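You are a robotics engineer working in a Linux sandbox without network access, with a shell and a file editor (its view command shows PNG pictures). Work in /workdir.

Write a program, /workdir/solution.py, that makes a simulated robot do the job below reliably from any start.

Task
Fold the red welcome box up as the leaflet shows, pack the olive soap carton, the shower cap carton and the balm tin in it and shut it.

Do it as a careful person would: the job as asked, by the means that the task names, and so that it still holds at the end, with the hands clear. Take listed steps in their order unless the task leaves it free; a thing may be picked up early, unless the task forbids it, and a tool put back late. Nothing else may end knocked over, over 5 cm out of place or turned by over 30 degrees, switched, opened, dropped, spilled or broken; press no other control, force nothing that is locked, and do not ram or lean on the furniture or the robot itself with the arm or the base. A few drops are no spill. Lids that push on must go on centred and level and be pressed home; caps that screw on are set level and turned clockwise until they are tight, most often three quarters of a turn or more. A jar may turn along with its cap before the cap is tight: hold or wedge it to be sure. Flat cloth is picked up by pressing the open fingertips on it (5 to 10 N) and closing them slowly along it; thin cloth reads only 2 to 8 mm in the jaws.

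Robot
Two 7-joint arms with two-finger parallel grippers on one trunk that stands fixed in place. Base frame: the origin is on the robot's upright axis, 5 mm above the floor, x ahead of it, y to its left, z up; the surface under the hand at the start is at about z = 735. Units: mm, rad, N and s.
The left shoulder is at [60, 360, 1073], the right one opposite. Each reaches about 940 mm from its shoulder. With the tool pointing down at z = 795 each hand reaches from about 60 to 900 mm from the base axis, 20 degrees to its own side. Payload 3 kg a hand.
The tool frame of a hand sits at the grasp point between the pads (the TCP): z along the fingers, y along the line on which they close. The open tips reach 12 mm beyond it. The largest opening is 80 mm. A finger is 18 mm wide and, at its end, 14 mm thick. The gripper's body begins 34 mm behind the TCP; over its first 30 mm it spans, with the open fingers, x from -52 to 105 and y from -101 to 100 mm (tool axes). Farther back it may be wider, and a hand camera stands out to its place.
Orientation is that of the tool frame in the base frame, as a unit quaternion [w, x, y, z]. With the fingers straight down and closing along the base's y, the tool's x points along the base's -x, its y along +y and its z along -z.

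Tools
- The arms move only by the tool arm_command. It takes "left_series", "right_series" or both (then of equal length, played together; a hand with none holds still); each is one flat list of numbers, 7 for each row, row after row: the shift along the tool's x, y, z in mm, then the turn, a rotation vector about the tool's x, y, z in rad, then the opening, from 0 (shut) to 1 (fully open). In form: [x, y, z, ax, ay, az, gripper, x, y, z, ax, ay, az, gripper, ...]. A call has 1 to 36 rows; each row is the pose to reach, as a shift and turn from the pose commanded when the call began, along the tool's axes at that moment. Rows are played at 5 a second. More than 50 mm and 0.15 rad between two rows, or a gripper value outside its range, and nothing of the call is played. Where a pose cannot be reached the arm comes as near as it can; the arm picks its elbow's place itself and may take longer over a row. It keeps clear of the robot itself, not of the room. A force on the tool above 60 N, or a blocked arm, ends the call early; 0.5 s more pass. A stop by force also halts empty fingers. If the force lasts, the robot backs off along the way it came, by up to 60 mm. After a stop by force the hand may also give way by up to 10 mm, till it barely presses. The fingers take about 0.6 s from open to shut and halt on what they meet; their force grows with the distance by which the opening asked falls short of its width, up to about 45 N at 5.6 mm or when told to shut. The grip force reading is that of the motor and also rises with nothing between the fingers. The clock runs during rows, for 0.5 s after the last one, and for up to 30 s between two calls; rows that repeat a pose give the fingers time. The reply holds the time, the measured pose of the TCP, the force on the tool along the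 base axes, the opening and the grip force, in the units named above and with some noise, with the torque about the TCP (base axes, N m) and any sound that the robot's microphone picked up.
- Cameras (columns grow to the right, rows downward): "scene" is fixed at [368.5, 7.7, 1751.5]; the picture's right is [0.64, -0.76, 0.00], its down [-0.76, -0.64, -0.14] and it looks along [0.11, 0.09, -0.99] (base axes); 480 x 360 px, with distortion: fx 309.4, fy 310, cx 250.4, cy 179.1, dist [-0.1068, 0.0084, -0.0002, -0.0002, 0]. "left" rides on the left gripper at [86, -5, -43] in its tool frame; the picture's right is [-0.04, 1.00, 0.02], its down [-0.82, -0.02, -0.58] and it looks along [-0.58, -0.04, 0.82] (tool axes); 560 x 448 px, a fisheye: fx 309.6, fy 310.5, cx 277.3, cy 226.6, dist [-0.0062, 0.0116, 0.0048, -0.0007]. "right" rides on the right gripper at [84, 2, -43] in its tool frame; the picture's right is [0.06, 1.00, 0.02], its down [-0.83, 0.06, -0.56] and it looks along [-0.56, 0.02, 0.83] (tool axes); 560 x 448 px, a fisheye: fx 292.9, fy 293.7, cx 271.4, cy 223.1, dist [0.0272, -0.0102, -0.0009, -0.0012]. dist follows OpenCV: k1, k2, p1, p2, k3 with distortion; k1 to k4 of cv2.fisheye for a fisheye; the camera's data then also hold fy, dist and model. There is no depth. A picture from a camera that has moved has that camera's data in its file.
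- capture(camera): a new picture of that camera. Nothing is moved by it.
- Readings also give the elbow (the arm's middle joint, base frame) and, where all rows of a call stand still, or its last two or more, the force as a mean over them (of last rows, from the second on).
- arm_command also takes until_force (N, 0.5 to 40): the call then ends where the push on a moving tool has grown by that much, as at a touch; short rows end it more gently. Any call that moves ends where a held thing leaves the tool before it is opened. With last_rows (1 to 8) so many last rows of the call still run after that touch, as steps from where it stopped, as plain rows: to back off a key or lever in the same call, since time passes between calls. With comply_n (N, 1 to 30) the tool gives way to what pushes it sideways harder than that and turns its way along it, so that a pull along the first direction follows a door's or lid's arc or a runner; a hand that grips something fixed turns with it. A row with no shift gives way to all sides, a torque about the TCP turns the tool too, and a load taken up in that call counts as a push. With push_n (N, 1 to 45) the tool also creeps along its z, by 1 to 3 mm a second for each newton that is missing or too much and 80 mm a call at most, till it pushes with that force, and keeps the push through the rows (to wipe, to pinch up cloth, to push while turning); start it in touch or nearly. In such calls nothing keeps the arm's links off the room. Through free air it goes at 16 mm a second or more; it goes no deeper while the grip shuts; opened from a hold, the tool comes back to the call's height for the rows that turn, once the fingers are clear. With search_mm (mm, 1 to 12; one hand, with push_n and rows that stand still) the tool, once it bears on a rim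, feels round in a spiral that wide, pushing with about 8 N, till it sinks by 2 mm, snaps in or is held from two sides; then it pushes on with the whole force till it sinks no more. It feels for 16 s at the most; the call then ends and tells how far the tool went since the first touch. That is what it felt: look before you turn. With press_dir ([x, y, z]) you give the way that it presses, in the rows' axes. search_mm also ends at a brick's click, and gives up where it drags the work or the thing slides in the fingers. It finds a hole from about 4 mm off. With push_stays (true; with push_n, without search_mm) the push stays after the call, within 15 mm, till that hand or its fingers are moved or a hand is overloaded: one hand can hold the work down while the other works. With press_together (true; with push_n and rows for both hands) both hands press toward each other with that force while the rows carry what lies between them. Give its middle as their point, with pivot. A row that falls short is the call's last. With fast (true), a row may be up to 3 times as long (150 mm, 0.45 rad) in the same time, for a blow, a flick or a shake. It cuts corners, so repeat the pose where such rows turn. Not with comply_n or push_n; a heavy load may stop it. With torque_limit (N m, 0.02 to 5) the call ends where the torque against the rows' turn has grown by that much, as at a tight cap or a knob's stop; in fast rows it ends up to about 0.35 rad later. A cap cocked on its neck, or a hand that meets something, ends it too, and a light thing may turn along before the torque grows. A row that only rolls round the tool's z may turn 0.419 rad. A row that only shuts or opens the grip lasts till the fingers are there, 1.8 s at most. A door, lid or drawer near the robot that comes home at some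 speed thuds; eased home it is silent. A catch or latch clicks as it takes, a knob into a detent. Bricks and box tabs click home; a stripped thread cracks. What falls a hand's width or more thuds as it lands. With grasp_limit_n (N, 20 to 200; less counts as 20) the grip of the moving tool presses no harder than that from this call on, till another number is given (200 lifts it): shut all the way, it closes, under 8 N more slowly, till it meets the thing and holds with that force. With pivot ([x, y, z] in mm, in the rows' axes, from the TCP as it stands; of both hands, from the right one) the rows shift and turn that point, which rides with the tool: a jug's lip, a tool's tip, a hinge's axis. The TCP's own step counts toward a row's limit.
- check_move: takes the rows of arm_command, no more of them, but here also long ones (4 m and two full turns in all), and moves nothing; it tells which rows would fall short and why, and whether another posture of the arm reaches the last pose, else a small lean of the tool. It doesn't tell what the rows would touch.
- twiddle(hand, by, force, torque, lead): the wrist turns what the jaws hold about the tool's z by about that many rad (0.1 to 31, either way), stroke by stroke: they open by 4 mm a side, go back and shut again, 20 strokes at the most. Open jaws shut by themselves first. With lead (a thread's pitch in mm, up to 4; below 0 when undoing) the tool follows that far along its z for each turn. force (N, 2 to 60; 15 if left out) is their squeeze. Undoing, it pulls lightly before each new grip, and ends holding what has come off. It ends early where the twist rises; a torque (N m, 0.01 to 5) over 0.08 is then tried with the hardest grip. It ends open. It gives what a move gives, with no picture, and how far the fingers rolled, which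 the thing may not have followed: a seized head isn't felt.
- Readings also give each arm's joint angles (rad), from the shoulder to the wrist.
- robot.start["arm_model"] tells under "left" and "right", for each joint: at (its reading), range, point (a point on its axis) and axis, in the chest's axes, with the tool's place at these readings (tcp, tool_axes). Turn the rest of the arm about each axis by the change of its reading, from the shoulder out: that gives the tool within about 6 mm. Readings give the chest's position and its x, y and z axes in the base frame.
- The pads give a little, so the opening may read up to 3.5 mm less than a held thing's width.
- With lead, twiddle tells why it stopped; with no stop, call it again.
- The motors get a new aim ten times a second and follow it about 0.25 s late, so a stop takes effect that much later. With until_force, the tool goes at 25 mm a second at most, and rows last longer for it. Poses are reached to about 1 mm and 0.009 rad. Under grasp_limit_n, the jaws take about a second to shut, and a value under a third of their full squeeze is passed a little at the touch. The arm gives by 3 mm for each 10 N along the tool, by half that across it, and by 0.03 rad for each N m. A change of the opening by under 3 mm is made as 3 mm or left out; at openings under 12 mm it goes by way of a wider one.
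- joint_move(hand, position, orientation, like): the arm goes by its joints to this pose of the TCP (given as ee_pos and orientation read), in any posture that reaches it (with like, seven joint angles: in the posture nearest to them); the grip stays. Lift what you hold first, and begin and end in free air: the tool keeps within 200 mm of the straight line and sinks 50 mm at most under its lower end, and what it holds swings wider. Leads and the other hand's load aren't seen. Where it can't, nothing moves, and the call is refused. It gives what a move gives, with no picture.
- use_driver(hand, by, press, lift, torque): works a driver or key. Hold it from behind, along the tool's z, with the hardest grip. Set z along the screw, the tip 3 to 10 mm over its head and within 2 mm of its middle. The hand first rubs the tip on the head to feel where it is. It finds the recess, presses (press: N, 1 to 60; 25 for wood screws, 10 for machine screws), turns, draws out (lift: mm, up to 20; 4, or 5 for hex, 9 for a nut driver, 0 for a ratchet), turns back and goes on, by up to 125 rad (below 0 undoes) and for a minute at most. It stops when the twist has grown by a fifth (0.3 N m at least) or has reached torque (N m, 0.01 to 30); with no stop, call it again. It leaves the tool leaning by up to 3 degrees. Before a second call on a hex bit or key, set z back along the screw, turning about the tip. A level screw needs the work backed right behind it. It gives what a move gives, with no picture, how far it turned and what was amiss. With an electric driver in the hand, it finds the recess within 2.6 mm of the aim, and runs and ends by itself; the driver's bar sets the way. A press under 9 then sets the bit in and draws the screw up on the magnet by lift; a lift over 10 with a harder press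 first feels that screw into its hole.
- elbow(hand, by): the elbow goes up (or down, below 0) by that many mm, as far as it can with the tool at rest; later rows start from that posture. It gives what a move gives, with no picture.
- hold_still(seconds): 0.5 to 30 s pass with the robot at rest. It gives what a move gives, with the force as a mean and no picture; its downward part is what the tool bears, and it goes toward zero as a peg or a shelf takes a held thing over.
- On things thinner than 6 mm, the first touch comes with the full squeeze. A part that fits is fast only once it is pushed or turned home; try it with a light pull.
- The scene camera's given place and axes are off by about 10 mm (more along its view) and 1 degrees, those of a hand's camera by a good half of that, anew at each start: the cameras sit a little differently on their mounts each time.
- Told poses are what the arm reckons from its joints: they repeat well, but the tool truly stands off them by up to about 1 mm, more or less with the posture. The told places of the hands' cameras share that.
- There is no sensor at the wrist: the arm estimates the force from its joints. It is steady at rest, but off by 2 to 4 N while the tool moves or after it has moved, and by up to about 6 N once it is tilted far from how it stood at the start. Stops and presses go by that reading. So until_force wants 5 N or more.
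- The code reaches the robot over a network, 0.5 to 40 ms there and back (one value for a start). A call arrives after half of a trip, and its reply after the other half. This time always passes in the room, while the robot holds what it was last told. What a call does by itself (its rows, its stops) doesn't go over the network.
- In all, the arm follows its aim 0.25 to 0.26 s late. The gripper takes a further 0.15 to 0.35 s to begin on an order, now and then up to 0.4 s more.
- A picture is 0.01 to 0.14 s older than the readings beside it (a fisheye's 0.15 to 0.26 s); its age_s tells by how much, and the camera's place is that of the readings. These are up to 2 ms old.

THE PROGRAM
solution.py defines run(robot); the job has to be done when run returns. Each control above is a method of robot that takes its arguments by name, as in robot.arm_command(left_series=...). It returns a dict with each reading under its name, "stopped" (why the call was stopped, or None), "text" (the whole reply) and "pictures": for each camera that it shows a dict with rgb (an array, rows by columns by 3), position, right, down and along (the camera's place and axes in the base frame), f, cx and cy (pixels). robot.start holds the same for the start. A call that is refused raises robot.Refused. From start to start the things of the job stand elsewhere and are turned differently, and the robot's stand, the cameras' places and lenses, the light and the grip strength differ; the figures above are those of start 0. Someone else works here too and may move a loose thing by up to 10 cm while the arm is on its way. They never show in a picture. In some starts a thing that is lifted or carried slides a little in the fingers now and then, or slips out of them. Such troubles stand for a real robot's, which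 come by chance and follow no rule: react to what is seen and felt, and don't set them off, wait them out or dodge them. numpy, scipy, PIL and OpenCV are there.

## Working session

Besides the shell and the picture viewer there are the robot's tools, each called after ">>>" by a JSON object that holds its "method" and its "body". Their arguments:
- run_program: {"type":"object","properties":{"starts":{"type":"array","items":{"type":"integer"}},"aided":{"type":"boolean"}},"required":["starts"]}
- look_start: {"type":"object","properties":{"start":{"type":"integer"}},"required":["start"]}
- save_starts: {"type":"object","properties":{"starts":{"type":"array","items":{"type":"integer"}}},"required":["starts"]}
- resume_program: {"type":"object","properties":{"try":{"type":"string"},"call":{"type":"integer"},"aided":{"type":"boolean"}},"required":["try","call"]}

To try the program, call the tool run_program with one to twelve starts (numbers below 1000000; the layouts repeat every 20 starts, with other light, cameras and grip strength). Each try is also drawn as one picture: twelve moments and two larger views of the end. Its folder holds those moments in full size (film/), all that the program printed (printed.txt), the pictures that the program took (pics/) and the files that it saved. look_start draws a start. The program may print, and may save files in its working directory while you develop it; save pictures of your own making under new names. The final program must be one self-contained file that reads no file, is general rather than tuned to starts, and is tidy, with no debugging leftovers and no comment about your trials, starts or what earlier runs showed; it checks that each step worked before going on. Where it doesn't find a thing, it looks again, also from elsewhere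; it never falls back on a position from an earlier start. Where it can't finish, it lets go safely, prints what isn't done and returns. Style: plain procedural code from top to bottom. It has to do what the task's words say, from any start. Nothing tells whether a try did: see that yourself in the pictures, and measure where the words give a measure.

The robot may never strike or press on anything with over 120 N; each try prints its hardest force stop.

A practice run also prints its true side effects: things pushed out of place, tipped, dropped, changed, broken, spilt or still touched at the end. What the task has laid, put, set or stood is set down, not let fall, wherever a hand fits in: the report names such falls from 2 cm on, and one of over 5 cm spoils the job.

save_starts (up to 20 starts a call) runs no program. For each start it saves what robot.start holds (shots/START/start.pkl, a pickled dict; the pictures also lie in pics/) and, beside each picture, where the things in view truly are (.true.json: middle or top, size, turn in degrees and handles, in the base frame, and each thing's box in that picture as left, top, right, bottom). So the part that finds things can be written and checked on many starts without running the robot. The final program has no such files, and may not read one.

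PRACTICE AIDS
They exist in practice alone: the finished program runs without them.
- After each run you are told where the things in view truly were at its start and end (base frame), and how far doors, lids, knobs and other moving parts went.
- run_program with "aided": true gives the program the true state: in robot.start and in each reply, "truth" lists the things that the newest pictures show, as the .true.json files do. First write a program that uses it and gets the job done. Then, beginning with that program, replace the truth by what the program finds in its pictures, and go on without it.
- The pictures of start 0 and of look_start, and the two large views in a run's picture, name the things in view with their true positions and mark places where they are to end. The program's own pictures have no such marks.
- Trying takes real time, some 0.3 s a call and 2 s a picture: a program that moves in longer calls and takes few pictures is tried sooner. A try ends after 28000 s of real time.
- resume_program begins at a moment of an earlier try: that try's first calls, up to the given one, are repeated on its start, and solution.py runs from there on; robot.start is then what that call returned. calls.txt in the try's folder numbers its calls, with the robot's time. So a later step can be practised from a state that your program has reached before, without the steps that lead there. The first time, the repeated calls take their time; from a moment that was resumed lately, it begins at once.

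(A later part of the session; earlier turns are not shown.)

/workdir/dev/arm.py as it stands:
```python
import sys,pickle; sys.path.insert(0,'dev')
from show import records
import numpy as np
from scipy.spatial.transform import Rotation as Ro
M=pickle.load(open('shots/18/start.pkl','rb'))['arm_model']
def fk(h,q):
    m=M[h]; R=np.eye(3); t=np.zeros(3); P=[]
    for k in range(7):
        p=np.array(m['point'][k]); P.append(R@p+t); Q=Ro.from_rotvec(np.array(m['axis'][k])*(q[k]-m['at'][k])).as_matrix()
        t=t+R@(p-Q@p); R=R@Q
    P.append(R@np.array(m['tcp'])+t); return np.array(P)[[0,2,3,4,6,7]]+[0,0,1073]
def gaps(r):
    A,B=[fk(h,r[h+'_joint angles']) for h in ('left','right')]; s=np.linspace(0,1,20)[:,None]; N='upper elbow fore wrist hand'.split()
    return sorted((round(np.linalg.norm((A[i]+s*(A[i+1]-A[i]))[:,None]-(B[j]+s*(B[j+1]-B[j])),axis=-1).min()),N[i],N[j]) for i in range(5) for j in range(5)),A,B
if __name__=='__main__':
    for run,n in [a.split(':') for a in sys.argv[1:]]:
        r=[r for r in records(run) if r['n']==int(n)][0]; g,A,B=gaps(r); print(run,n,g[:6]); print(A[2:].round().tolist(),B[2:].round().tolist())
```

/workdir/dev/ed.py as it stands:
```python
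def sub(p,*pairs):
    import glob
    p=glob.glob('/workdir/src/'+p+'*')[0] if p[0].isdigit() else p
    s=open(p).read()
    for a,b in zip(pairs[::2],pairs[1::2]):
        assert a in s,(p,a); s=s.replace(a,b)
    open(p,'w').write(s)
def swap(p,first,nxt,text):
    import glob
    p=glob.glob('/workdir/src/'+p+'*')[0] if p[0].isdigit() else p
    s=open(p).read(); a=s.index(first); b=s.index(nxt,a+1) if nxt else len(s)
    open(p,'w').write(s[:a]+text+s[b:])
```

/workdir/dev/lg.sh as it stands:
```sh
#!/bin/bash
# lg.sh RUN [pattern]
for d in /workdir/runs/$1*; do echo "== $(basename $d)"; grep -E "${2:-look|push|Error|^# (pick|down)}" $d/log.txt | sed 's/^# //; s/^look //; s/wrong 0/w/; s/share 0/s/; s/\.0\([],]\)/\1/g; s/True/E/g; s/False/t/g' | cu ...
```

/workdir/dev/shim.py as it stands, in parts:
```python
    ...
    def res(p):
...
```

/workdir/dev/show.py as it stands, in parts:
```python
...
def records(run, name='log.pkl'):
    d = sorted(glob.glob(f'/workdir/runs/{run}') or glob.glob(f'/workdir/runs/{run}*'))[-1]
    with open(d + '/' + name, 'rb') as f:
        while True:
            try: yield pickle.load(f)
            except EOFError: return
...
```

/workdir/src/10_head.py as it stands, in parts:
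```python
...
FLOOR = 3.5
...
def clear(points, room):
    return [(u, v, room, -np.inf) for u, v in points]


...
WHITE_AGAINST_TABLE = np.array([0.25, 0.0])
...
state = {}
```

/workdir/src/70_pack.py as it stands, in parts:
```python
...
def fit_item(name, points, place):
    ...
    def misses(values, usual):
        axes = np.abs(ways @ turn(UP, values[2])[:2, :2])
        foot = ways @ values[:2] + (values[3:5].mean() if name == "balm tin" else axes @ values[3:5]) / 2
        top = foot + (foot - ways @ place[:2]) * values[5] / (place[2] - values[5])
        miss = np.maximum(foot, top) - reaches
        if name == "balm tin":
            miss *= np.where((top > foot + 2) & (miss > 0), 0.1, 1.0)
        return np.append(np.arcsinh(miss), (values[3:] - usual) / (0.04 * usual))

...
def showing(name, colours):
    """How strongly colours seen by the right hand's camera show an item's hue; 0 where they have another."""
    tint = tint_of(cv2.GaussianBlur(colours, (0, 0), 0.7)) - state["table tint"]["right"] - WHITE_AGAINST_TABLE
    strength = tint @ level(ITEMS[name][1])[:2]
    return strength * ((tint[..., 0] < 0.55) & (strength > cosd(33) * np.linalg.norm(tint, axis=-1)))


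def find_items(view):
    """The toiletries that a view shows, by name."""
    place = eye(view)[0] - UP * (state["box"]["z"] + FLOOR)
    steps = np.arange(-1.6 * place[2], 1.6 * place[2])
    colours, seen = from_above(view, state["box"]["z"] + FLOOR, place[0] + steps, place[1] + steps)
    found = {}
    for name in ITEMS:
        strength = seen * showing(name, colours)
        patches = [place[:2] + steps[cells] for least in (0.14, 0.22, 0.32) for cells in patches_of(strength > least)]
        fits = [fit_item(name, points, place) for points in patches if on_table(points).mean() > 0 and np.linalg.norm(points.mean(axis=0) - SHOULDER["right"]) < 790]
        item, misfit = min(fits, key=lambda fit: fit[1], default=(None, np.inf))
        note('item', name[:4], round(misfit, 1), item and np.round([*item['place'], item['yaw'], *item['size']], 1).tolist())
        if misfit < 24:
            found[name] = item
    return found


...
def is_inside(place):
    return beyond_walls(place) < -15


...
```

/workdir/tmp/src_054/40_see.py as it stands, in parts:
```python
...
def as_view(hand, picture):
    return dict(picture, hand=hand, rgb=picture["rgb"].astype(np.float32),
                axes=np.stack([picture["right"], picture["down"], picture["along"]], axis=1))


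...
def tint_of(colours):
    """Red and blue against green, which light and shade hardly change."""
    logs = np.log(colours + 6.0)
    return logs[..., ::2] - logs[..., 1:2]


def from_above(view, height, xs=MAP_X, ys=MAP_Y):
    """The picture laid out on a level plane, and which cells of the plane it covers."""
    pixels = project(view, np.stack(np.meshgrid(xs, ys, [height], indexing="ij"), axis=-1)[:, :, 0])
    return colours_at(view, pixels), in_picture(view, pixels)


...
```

```bash
cd /workdir; bash dev/lg.sh 069_start64 '^# item oliv' | head -6;  bash dev/lg.sh 069_start69 '^# (item oliv|pick|[0-9]+ pack)' | head -16; python3 - <<'E'
import sys; sys.path.insert(0,'/workdir/dev')
from show import records
for run,tg in (('069_start63','fold_back'),('069_start85','fold_wings')):
    k=0
    for r in records(run,'log.pkl'):
        if r['tag'].startswith(tg) and (('out of reach' in r['text']) or (r.get('stopped') and 'as much as was asked' not in r['stopped'])):
            print(run,r['n'],r['call'],r['kw'],r['text'].split('\n')[0][:420]); k+=1
            if k>1: break
E
```

```text
== 069_start64
item oliv 9.9 [650.8, -154.5, 69, 57.7, 39.2, 19.1]
item oliv 42.9 [648.3, -155.3, 76.1, 56.1, 42.4, 19.5]
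item oliv 10.9 [649.4, -154.8, 68.4, 56.1, 37.8, 19.2]
item oliv 64.3 [641.6, -146.5, 17.9, 63.8, 42.4, 20]
item oliv 31.2 [654, -154.1, 65.2, 60.1, 38.4, 18.7]
== 069_start69
261 pack
261 pack oliv
item oliv 7.3 [486, -210.2, 73.2, 56.7, 39, 19.5]
item oliv 6.7 [485.1, -209, 72.6, 57.4, 38.1, 19.1]
pick {'place': [485.1, -209], 'heading': 252.6, 'width': 38.1, 'opening': 56.1, 'room': 9, 'height': 21.3}
282 pack oliv
item oliv 7.6 [486.7, -209.5, 72.7, 56.9, 39.2, 19.5]
item oliv 6.4 [485.6, -208.4, 72.5, 57.4, 38, 19.2]
pick {'place': [485.6, -208.4], 'heading': 252.5, 'width': 38, 'opening': 56, 'room': 9, 'height': 22.0}
303 pack oliv
item oliv 7.5 [486.5, -209.3, 73.3, 57, 38.8, 19.5]
item oliv 6.5 [485.5, -208.6, 72.6, 57.4, 38.1, 19.1]
pick {'place': [485.5, -208.6], 'heading': 252.6, 'width': 38.1, 'opening': 56.1, 'room': 9, 'height': 21.8}
324 pack oliv
item oliv 7.1 [486.9, -209.2, 73.2, 57.1, 38.8, 19.5]
069_start63 176 arm_command {'left_series': 5} t: 390.1
069_start63 180 arm_command {'left_series': 9} t: 394.5
069_start85 242 arm_command {'right_series': 5} t: 542.4
069_start85 244 arm_command {'right_series': 13} t: 544.8
```

```bash
cd /workdir && python3 - <<'E'
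import sys; sys.path.insert(0,'/workdir/dev')
from show import records
for run,ns in (('069_start63',(175,176,180)),('069_start85',(242,244))):
    for r in records(run,'log.pkl'):
        if r['n'] in ns:
            print(run,r['n'],r['left_joint angles'],r['right_joint angles'],r['left_ee_pos'],r['right_ee_pos'],[l[:330] for l in r['text'].split('\n') if not l.startswith(('left_','right_','t:','chest'))])
for run in ('069_start69','069_start64'):
    for r in records(run,'log.pkl'):
        if r['tag']=='pack oliv':
            t=[o for o in r.get('truth',[]) if o['name'][:4]=='oliv']
            if t: print(run,t[0]['size'],t[0]['centre'],t[0]['yaw'],t[0]['foot_top_z'],r['box']['z']); break
E
python3 dev/show.py 069_start85 236-246 | cut -c1-200;  python3 dev/show.py 069_start69 268-278 | cut -c1-200
```

```text
069_start63 175 [0.264, 0.686, 0.428, 1.979, -0.939, 1.11, -0.41] [-0.161, -0.386, 0.468, 2.587, 0.213, 0.915, 0.141] [517.9, 94.1, 772.7] [450.2, -235.0, 1016.0] ["left joints allow a turn about the tool's z of: [3.316, -2.618]"]
069_start63 176 [0.305, 0.595, 0.499, 1.922, -0.82, 1.248, -0.466] [-0.161, -0.386, 0.468, 2.587, 0.213, 0.915, 0.141] [507.9, 45.2, 842.9] [450.1, -235.0, 1016.0] ['left hand out of reach, approached as far as the arm can: row 5 (row 5: the arm would meet the other arm; short by 14.0 mm and 0.0 rad)', "left joints allow a turn about the tool's z of: [3.316, -2.618]"]
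069_start63 180 [0.305, 0.597, 0.499, 1.92, -0.82, 1.25, -0.466] [-0.161, -0.386, 0.468, 2.587, 0.213, 0.915, 0.141] [508.5, 44.9, 843.0] [450.2, -234.9, 1016.0] ['left hand out of reach, approached as far as the arm can: row 1 (row 1: the arm would meet the other arm; short by 12.0 mm and 0.0 rad)', "left joints allow a turn about the tool's z of: [3.316, -1.222]"]
069_start85 242 [-0.883, 1.419, 1.169, 2.281, -1.611, 0.923, -0.403] [0.056, 0.525, 0.449, 2.477, 0.052, 0.031, -0.408] [471.5, 91.5, 748.3] [472.1, -89.3, 767.7] ["right joints allow a turn about the tool's z of: [3.316, -4.189]", 'the right forearm leant on something, up to 27 N', 'stops so far: 1', 'stopped in row 2 (right hand): the arm was blocked; the commanded pose is now the measured one']
069_start85 244 [-0.883, 1.419, 1.169, 2.283, -1.613, 0.923, -0.403] [0.052, 0.517, 0.457, 2.48, 0.052, 0.038, -0.408] [470.7, 91.6, 748.4] [470.2, -87.4, 770.8] ["right joints allow a turn about the tool's z of: [3.316, -4.189]", 'the right forearm leant on something, up to 31 N', 'stops so far: 2', 'stopped in row 2 (right hand): the arm was blocked; the commanded pose is now the measured one']
069_start69 [58.0, 40.0, 20.0] [485.0, -209.0, 757.0] -108.0 [747.0, 767.0] 743.4648407424996
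069_start64 [58.0, 39.0, 19.0] [650.0, -154.0, 763.0] -111.0 [753.0, 773.0] 749.6333734971736
== fold_wings
236 t524 l(44.1,196.7,5.7)F(3,4,28)w49.5 R(-170.0,162.7,0.5)F(0,0,0)w71.8 box(0,2,0,39) S+90 S-89 FE+90 FE-90 BE+88 BE-88 FW89 WT89 IW90 BW39 W+91 FL66 STOP 
237 t526 l(44.1,196.7,5.7)F(3,4,27) R(-159.2,162.0,0.6)F(-11,-1,1)w70.9
238 t529 l(44.1,196.7,5.7)F(3,4,27) R(-154.2,162.0,19.5)F(-11,-1,-1) W-26
239 t534 l(44.2,196.6,5.7)F(3,3,27) R(-86.8,161.9,9.2)F(-7,3,14)w71.8 W-153
240 t540 l(44.1,196.6,5.7)F(3,3,27) r(-86.7,161.9,9.1)F(-7,3,13)
241 t542 l(44.2,196.7,5.7)F(2,3,25) R(-127.9,162.7,22.2)F(1,0,-1) W-90 | the right forearm leant on something, up to 9 N
242 t542 R(-127.4,164.9,25.5)F(0,1,-1) box(0,3,0,39) STOP stopped in row 2 (right hand): the arm was blocked; the comm | the right forearm leant on something, up to 27 N
243 t544 R(-127.3,164.8,25.6)F(0,0,-1)w79.9 box(0,2,0,39) | the right forearm leant on something, up to 9 N
244 t545 R(-125.8,167.1,28.6)F(0,0,0) box(1,2,0,39) STOP stopped in row 2 (right hand): the arm was blocked; the comm | the right forearm leant on something, up to 31 N
245 t546 L(43.8,197.2,6.2)F(1,1,0)w57.6 | the right forearm leant on something, up to 13 N
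246 t550 L(56.9,197.9,198.4)F(0,2,-2) | the right forearm leant on something, up to 14 N
== pack oliv
269 t610 box(-1,1,0,0) S+90 S-89 FE+90 FE-90 BE+87 BE-86 FW89 WT89 IW90 BW39 W+90 W-90 FL66
270 t611
272 t615 R(5.2,-263.1,60.1)F(-1,0,0)w55.6
273 t617 R(5.7,-263.1,29.3)F(-1,-1,0)
274 t619 R(6.2,-262.6,21.2)F(0,0,0) STOP 
275 t620 R(5.6,-263.2,21.3)F(0,0,-1)
276 t621 R(5.7,-263.0,21.4)F(0,0,-1)
277 t623 R(5.4,-262.9,73.7)F(-1,0,-2)
278 t628 L(85.8,203.6,223.2)F(-2,0,0)w79.6 R(-106.3,-24.8,222.9)F(-1,-2,-2)w79.6
```

```bash
cd /workdir && cat dev/elb.py | cut -c1-220; python3 dev/elb.py 063 066 069 2>&1 | cut -c1-200; ls dev; ls runs/069_start64/pics | grep png | sed -n '20,34p' | tr '\n' ' '
```

```text
import sys,glob,os,pickle; sys.path.insert(0,'dev')
from show import records, turn, UP
from arm import M, Ro, gaps
import numpy as np
C=pickle.load(open('tmp/corners.pkl','rb'))
def balls(q):
    m=M['right']; R=np.eye(3); t=np.zeros(3); P=[]; A=[]
    for k in range(7):
        p=np.array(m['point'][k]); P.append(R@p+t); A.append(R@m['axis'][k]); Q=Ro.from_rotvec(np.array(m['axis'][k])*(q[k]-m['at'][k])).as_matrix()
        t=t+R@(p-Q@p); R=R@Q
    B=[(P[3]+s*A[3],58,'elbow') for s in (-60,0,60)]+[(P[3]+s*(P[4]-P[3]),62,'fore') for s in np.linspace(.2,1,6)]+[(P[6],65,'wrist')]
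    return B
def clearance(s,q):
    c,yaw=C[s]; R=turn(UP,yaw); out=[]
    for p,r,n in balls(q):
        l=R.T@(p-c); out.append((np.hypot(max(0,-l[0]),max(0,l[1]))-r,n))
    return min(out)
if __name__=='__main__':
  for d in sorted(sum([glob.glob(f'runs/{a}*') for a in sys.argv[1:]],[])):
    worst={}; s=int(d.split('start')[1])%20; arm=(1e9,)
    for r in records(os.path.basename(d)):
        if 'right_elbow' in r:
            t=r['tag'].strip('+').split()[0]; g=gaps(r)[0][0]; arm=min(arm,(*g,t,r['n']))
            if s not in C: continue
            g,part=clearance(s,r['right_joint angles'])
            if g<worst.get(t,(1e9,))[0]: worst[t]=(g,r['n'],part,r['right_joint angles'][2],'!' if 'leant' in r['text'] else '')
    print(os.path.basename(d),' '.join(f'{t}:{g:.0f}@{n}({p},j3={j:.1f}){l}' for t,(g,n,p,j,l) in worst.items() if g<45),arm)
063_start42  (107, 'hand', 'hand', 'fold_front', 159)
063_start48 shut:31@422(elbow,j3=0.3) (108, 'hand', 'hand', 'fold_front', 179)
063_start50  (106, 'hand', 'hand', 'fold_front', 150)
063_start51 shut:40@366(elbow,j3=0.4) (105, 'hand', 'hand', 'fold_front', 146)
063_start53  (105, 'hand', 'hand', 'fold_front', 150)
063_start55 shut:-4@372(elbow,j3=0.3)! (107, 'hand', 'hand', 'fold_front', 134)
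066_start54 pack:33@284(elbow,j3=-0.0) (105, 'hand', 'hand', 'fold_front', 147)
066_start57  (106, 'hand', 'hand', 'fold_front', 149)
066_start58  (106, 'hand', 'hand', 'fold_front', 148)
066_start59  (105, 'hand', 'hand', 'fold_front', 152)
066_start60  (107, 'hand', 'hand', 'fold_front', 168)
066_start75  (105, 'hand', 'hand', 'fold_front', 143)
069_start61  (106, 'hand', 'hand', 'fold_front', 138)
069_start63  (107, 'hand', 'hand', 'fold_front', 138)
069_start64  (107, 'hand', 'hand', 'fold_front', 137)
069_start66  (107, 'hand', 'hand', 'fold_front', 158)
069_start67  (107, 'hand', 'hand', 'fold_front', 151)
069_start69  (107, 'hand', 'hand', 'fold_front', 148)
069_start76  (104, 'hand', 'hand', 'fold_front', 134)
069_start85 fold_wings:-6@279(elbow,j3=0.5)! (106, 'hand', 'hand', 'fold_front', 150)
arm.py
build.py
c1.py
c2.py
c3.py
c4.py
c5.py
corner.py
e1.py
e2.py
e3.py
e4.py
e5.py
e5b.py
e6.py
e7.py
e8.py
e8b.py
ed.py
elb.py
final.py
geo.py
j0.py
j1.py
ja.py
joints.py
leaf.py
lg.sh
lib0.py
m1.py
m2.py
m3.py
maps.py
mv.py
ov.py
p1.py
p2.py
p3.py
pl.py
q1.py
rm.py
shim.py
show.py
slide.py
t1.py
t2.py
v.py
vis0.py
w1.py
x1.py
196_left.png 197_right.png 217_left.png 218_right.png 239_left.png 240_right.png 272_left.png 273_right.png 290_left.png 291_right.png 300_right.png 303_right.png 306_right.png 309_right.png 312_right.png 
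```

```bash
cd /workdir && cat dev/pl.py | cut -c1-240; python3 - <<'E'
from PIL import Image
ims=[Image.open(f'/workdir/runs/069_start64/pics/{n}_right.png') for n in (300,303)]
import glob
f=sorted(glob.glob('/workdir/runs/069_start69/pics/3*_right.png'))[:2]; print(f)
ims+= [Image.open(x) for x in f]
W=Image.new('RGB',(1120,896))
for i,m in enumerate(ims): W.paste(m,(560*(i%2),448*(i//2)))
W.save('/workdir/tmp/a.png')
E
```

```text
import sys,glob,os; sys.path.insert(0,'dev')
from show import records
exec(''.join(open(f).read() for f in sorted(glob.glob('/workdir/src/*.py')))); note=lambda *a:state.update(last=a)
seen_=set()
for d in sorted(glob.glob('runs/0[4-9]*'))[::-1]:
    s=int(d.split('start')[1])%20
    if s in seen_ or not os.path.exists(d+'/marks.pkl'): continue
    m=[m for m in records(os.path.basename(d),'marks.pkl') if 'room' in m[2]]
    if not m: continue
    seen_.add(s); state.update(m[0][2]); out=[]
    for job in STATIONS:
        best_place(job); c,x,y,yaw=state['last'][2]; out.append(f'{job[:2]} {c:.0f}:{x:.0f},{y:.0f},{yaw}')
    print(s,' | '.join(out))
['/workdir/runs/069_start69/pics/306_right.png', '/workdir/runs/069_start69/pics/313_right.png']
```

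View /workdir/tmp/a.png

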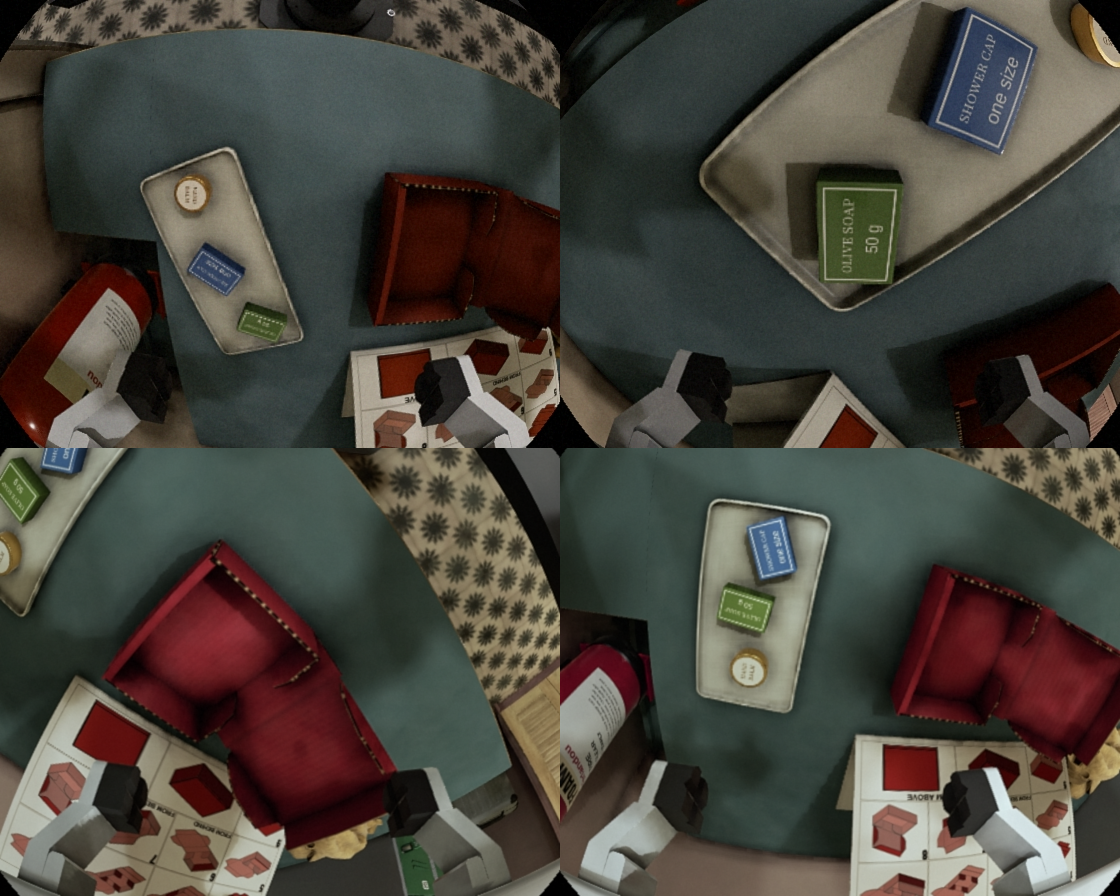

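```bash
cd /workdir && cat > dev/it0.py <<'E'
"""collect the packing views (not in-hand ones) with the truth"""
import sys,glob,os,json,pickle; sys.path.insert(0,'dev')
from show import records
import numpy as np
from PIL import Image
out=[]
for d in sorted(glob.glob('runs/0[5-9]*')+glob.glob('runs/1*')):
    name=os.path.basename(d)
    if not os.path.exists(d+'/marks.pkl') or name[:3] in ('064','065'): continue
    ms=[m for m in records(name,'marks.pkl') if m[0]=='pack']
    if not ms: continue
    st=ms[0][2]; caps=[]; last=None; T={}
    for r in records(name):
        if 'right_ee_pos' in r: last=r
        T.update({o['name']:o for o in r.get('truth',[])})
        if r['call']=='capture': caps.append((r,last,dict(T)))
    files=[f for f in sorted(glob.glob(d+'/pics/*.png')) if not os.path.basename(f).startswith('000')]
    if len(files)!=len(caps): print('skip',name,len(files),len(caps)); continue
    k=0
    for f,(r,l,T) in zip(files,caps):
        if r['tag'].startswith('pack ') and r['kw']['camera']=='right':
            h=l['right_ee_pos'][2]-12-r['box']['z']
            if abs(h-100)<4 or abs(h-280)<4:
                k+=1
                if k>9 or 'balm tin' not in T: break
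                out.append(dict(file=f,hover=h<150,target=r['tag'][5:9],st={k:st[k] for k in('trims','table tint','edge')},box=r['box'],T={n:T[n] for n in T if n[:4] in('oliv','show','balm')}))
pickle.dump(out,open('tmp/items.pkl','wb')); print(len(out))
E
python3 dev/it0.py; cat runs/069_start64/pics/303_right.json | cut -c1-500; cat > dev/it1.py <<'E'
import sys,glob,json,pickle,os
os.environ['OMP_NUM_THREADS']='1'
from PIL import Image
from multiprocessing import Pool
exec(''.join(open(f).read() for f in sorted(glob.glob('/workdir/src/*.py'))))
L=[]
def note(*a): L.append(a)
def load(c):
    j=json.load(open(c['file'][:-4]+'.json')); j={k:(np.array(v) if isinstance(v,list) else v) for k,v in j.items()}
    state.update(c['st'],box=c['box']); return as_view('right',dict(j,rgb=np.array(Image.open(c['file']).convert('RGB'))))
def one(c):
    import time; L.clear(); v=load(c); t0=time.process_time(); find_items(v); dt=time.process_time()-t0; res=[]
    for _,n,m,it in L:
        t=[c['T'][k] for k in c['T'] if k[:4]==n][0]
        if is_inside(np.array(t['centre'][:2])): continue
        e=np.hypot(*(np.array(it[:2])-t['centre'][:2])) if it else 999; ey=0 if n=='balm' or not it else abs((it[2]-t['yaw']+90)%180-90)
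        res.append((c['file'][5:-10],c['hover'],n==c['target'],n,m,round(e,1),round(ey),it and round(it[3]-t['size'][0],1),round(dt,1)))
    return res
if __name__=='__main__':
    C=pickle.load(open('tmp/items.pkl','rb')); R=sum(Pool(os.cpu_count()).map(one,C),[])
    for hov in (0,1):
        for n in ('oliv','show','balm'):
            r=[x for x in R if x[1]==hov and x[3]==n and (x[2] or not hov)]
            print('hover' if hov else 'high',n,len(r),'misfit',np.percentile([min(x[4],999) for x in r],[50,90,100]).round(0),'err',np.percentile([x[5] for x in r],[50,90,100]).round(1),'yaw',max(x[6] for x in r))
    for x in R:
        if (x[2] or not x[1]) and (x[4]>19 or x[5]>4): print(*x)
    print('time',max(x[-1] for x in R))
E
nproc; time python3 dev/it1.py
```

```text
176
{"position": [623.9, -237.0, 908.7], "right": [-0.9401, 0.3392, -0.0339], "down": [0.2764, 0.8167, 0.5066], "along": [0.1996, 0.4668, -0.8615], "f": 321.2, "cx": 281.7, "cy": 227.8, "fy": 322.1, "dist": [-0.0658, -0.0046, 0.0023, -0.0022], "model": "fisheye", "age_s": 0.188}
2
high oliv 36 misfit [ 9. 18. 31.] err [1.3 2.2 4.1] yaw 4
high show 64 misfit [ 5.  8. 11.] err [1.4 2.3 3.7] yaw 2
high balm 89 misfit [ 3.  5. 22.] err [2.  3.1 6.8] yaw 0
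hover oliv 34 misfit [ 7. 35. 64.] err [ 1.4  2.8 11.3] yaw 51
hover show 28 misfit [3. 4. 5.] err [1.5 2.3 3.7] yaw 1
hover balm 25 misfit [2. 3. 5.] err [1.  2.  2.3] yaw 0
059_start65/pics/309 False True oliv 21.9 1.0 1 -1.0 1.6
063_start42/pics/319 False True oliv 19.1 1.1 0 -1.5 1.0
066_start59/pics/315 False True oliv 19.6 4.1 3 0.9 1.1
069_start64/pics/303 True True oliv 42.9 2.1 7 -1.9 1.1
069_start64/pics/306 False False balm 3.2 4.7 0 1.6 1.4
069_start64/pics/309 True True oliv 64.3 11.3 51 5.8 0.7
069_start64/pics/312 False True oliv 31.2 4.0 4 2.1 1.8
069_start64/pics/312 False False balm 4.2 4.9 0 1.8 1.8
069_start64/pics/316 False False balm 21.9 6.8 0 4.3 2.0
069_start64/pics/319 True True oliv 61.8 2.2 7 0.6 0.8
069_start64/pics/339 True True oliv 43.9 2.1 8 -1.7 1.2
time 2.0
real	1m44.316s
user	3m17.385s
sys	0m2.962s
```

```bash
cd /workdir && cat > dev/it2.py <<'E'
import sys; sys.path.insert(0,'dev')
from it1 import *
C=pickle.load(open('tmp/items.pkl','rb'))
rows=[]
for key in ('069_start64/pics/303','069_start64/pics/312','059_start65/pics/309','066_start59/pics/315'):
    c=[c for c in C if key in c['file']][0]; v=load(c); t=c['T']['olive soap carton']['centre']; s=np.arange(-70,70.)
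    col,_=from_above(v,state['box']['z']+FLOOR,t[0]+s,t[1]+s)
    tint=tint_of(cv2.GaussianBlur(col,(0,0),0.7))-state['table tint']['right']-WHITE_AGAINST_TABLE
    st=showing('olive soap carton',col); ang=np.degrees(np.arctan2(tint[...,1],tint[...,0]))%360
    q=np.select([st>.45,st>.32,st>.22,st>.14],[255,190,130,70],0).astype(np.uint8)
    g=np.clip(128-400*tint[...,0],0,255).astype(np.uint8)
    rows.append(np.vstack([np.clip(col*1.4,0,255).astype(np.uint8),np.dstack([q]*3),np.dstack([g]*3)]))
    print(key,'item',np.median(tint[62:78,62:78].reshape(-1,2),axis=0).round(2),'tray',np.median(tint[col[...,1]>np.percentile(col[...,1],85)],axis=0).round(2))
Image.fromarray(np.hstack(rows)).resize((1120,840),0).save('tmp/a.png')
E
python3 dev/it2.py
```

```text
069_start64/pics/303 item [-0.26 -0.59] tray [-0.05 -0.11]
069_start64/pics/312 item [-0.29 -0.64] tray [-0.05 -0.11]
059_start65/pics/309 item [-0.17 -0.48] tray [-0.04 -0.06]
066_start59/pics/315 item [-0.22 -0.65] tray [-0.04 -0.02]
```

View /workdir/tmp/a.png

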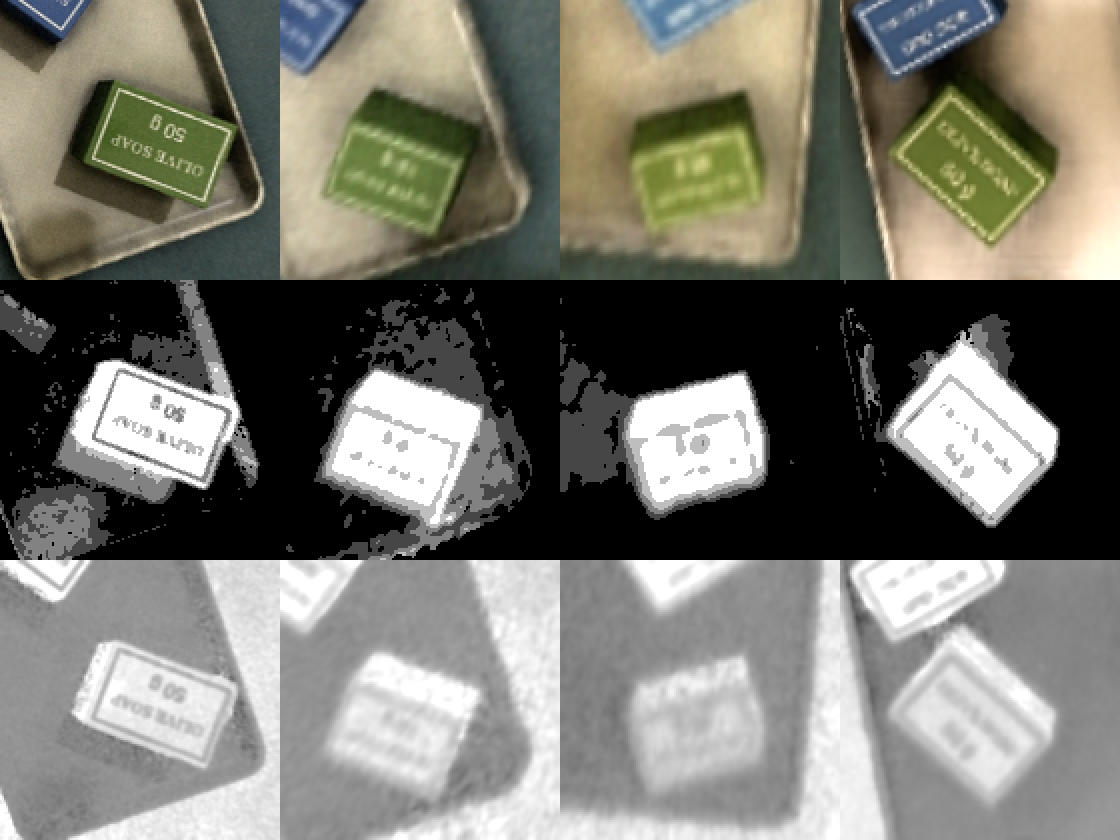

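```bash
cd /workdir && python3 - <<'E'
import sys; sys.path.insert(0,'dev')
from ed import *
sub('70','(0.14, 0.22, 0.32)','(0.15, 0.24, 0.34, 0.45, 0.56)','(0.04 * usual)','(0.05 * usual)')
E
python3 dev/it1.py; python3 dev/pl.py
```

```text
high oliv 36 misfit [ 7. 17. 30.] err [1.3 2.2 4.2] yaw 4
high show 64 misfit [ 5.  7. 11.] err [1.3 2.2 3.7] yaw 2
high balm 89 misfit [ 3.  5. 13.] err [1.9 3.1 5.2] yaw 0
hover oliv 34 misfit [ 5. 13. 18.] err [1.3 2.5 3.1] yaw 4
hover show 28 misfit [3. 4. 6.] err [1.4 2.3 3.8] yaw 1
hover balm 25 misfit [2. 3. 4.] err [1.2 2.  2.1] yaw 0
059_start65/pics/309 False True oliv 20.1 1.0 0 -1.4 1.6
069_start64/pics/306 False False balm 3.3 4.5 0 1.1 1.5
069_start64/pics/312 False True oliv 29.8 4.2 4 2.4 1.5
069_start64/pics/312 False False balm 4.4 4.9 0 1.1 1.5
069_start64/pics/316 False False balm 12.7 5.2 0 -0.5 1.6
time 1.9
5 wa 19:510,108,65 | fr 78:526,188,15 | ba 36:526,164,5 | wi 106:654,12,80 | li 48:542,52,0
16 wa 29:542,204,65 | fr 328:606,220,-10 | ba 37:534,164,5 | wi 10:758,108,70 | li 146:566,116,0
9 wa 47:478,220,55 | fr 12:478,148,15 | ba 44:486,100,-10 | wi 160:566,-36,40 | li 49:526,52,-10
7 wa 11:534,148,65 | fr 16:486,164,15 | ba 36:526,164,5 | wi 65:694,156,70 | li 49:518,52,-10
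6 wa 10:542,124,65 | fr 25:502,164,15 | ba 36:526,164,5 | wi 8:710,36,70 | li 48:542,52,0
4 wa 38:486,84,55 | fr 12:470,140,15 | ba 46:478,92,-10 | wi 104:598,-28,40 | li 50:534,52,0
3 wa 119:430,292,55 | fr 74:406,252,-10 | ba 93:438,140,-10 | wi 475:542,212,40 | li 74:478,100,-10
1 wa 90:446,276,55 | fr 80:422,268,-10 | ba 93:454,164,-10 | wi 386:558,204,40 | li 172:478,180,0
18 wa 10:542,132,65 | fr 33:510,164,15 | ba 36:526,164,5 | wi 2:734,44,70 | li 48:542,52,0
15 wa 40:582,100,65 | fr 270:574,148,25 | ba 100:566,108,-10 | wi 0:758,20,70 | li 50:558,44,0
0 wa 72:470,284,55 | fr 180:454,308,-10 | ba 37:526,172,5 | wi 104:638,100,40 | li 113:486,164,-10
19 wa 31:502,108,55 | fr 17:478,172,15 | ba 36:526,164,5 | wi 100:606,-4,40 | li 48:542,52,0
17 wa 10:542,132,65 | fr 28:486,180,15 | ba 36:526,164,5 | wi 24:694,60,70 | li 48:542,52,0
14 wa 20:534,196,65 | fr 95:550,188,-10 | ba 36:526,164,5 | wi 20:726,132,70 | li 61:550,76,0
13 wa 15:518,124,65 | fr 13:478,156,15 | ba 36:526,164,5 | wi 79:630,-4,50 | li 48:542,52,0
11 wa 10:542,124,65 | fr 109:574,156,-10 | ba 36:526,164,5 | wi 13:702,44,70 | li 48:542,52,0
10 wa 43:494,244,55 | fr 13:478,156,15 | ba 43:494,100,-10 | wi 143:574,-28,40 | li 49:526,52,-10
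8 wa 150:622,140,65 | fr 502:598,148,25 | ba 184:598,116,-10 | wi 3:758,68,70 | li 66:582,36,0
2 wa 23:526,204,65 | fr 74:470,244,15 | ba 36:526,164,5 | wi 18:726,124,70 | li 49:526,52,-10
12 wa 21:510,140,65 | fr 23:478,188,15 | ba 36:526,164,5 | wi 68:654,36,60 | li 48:542,52,0
```

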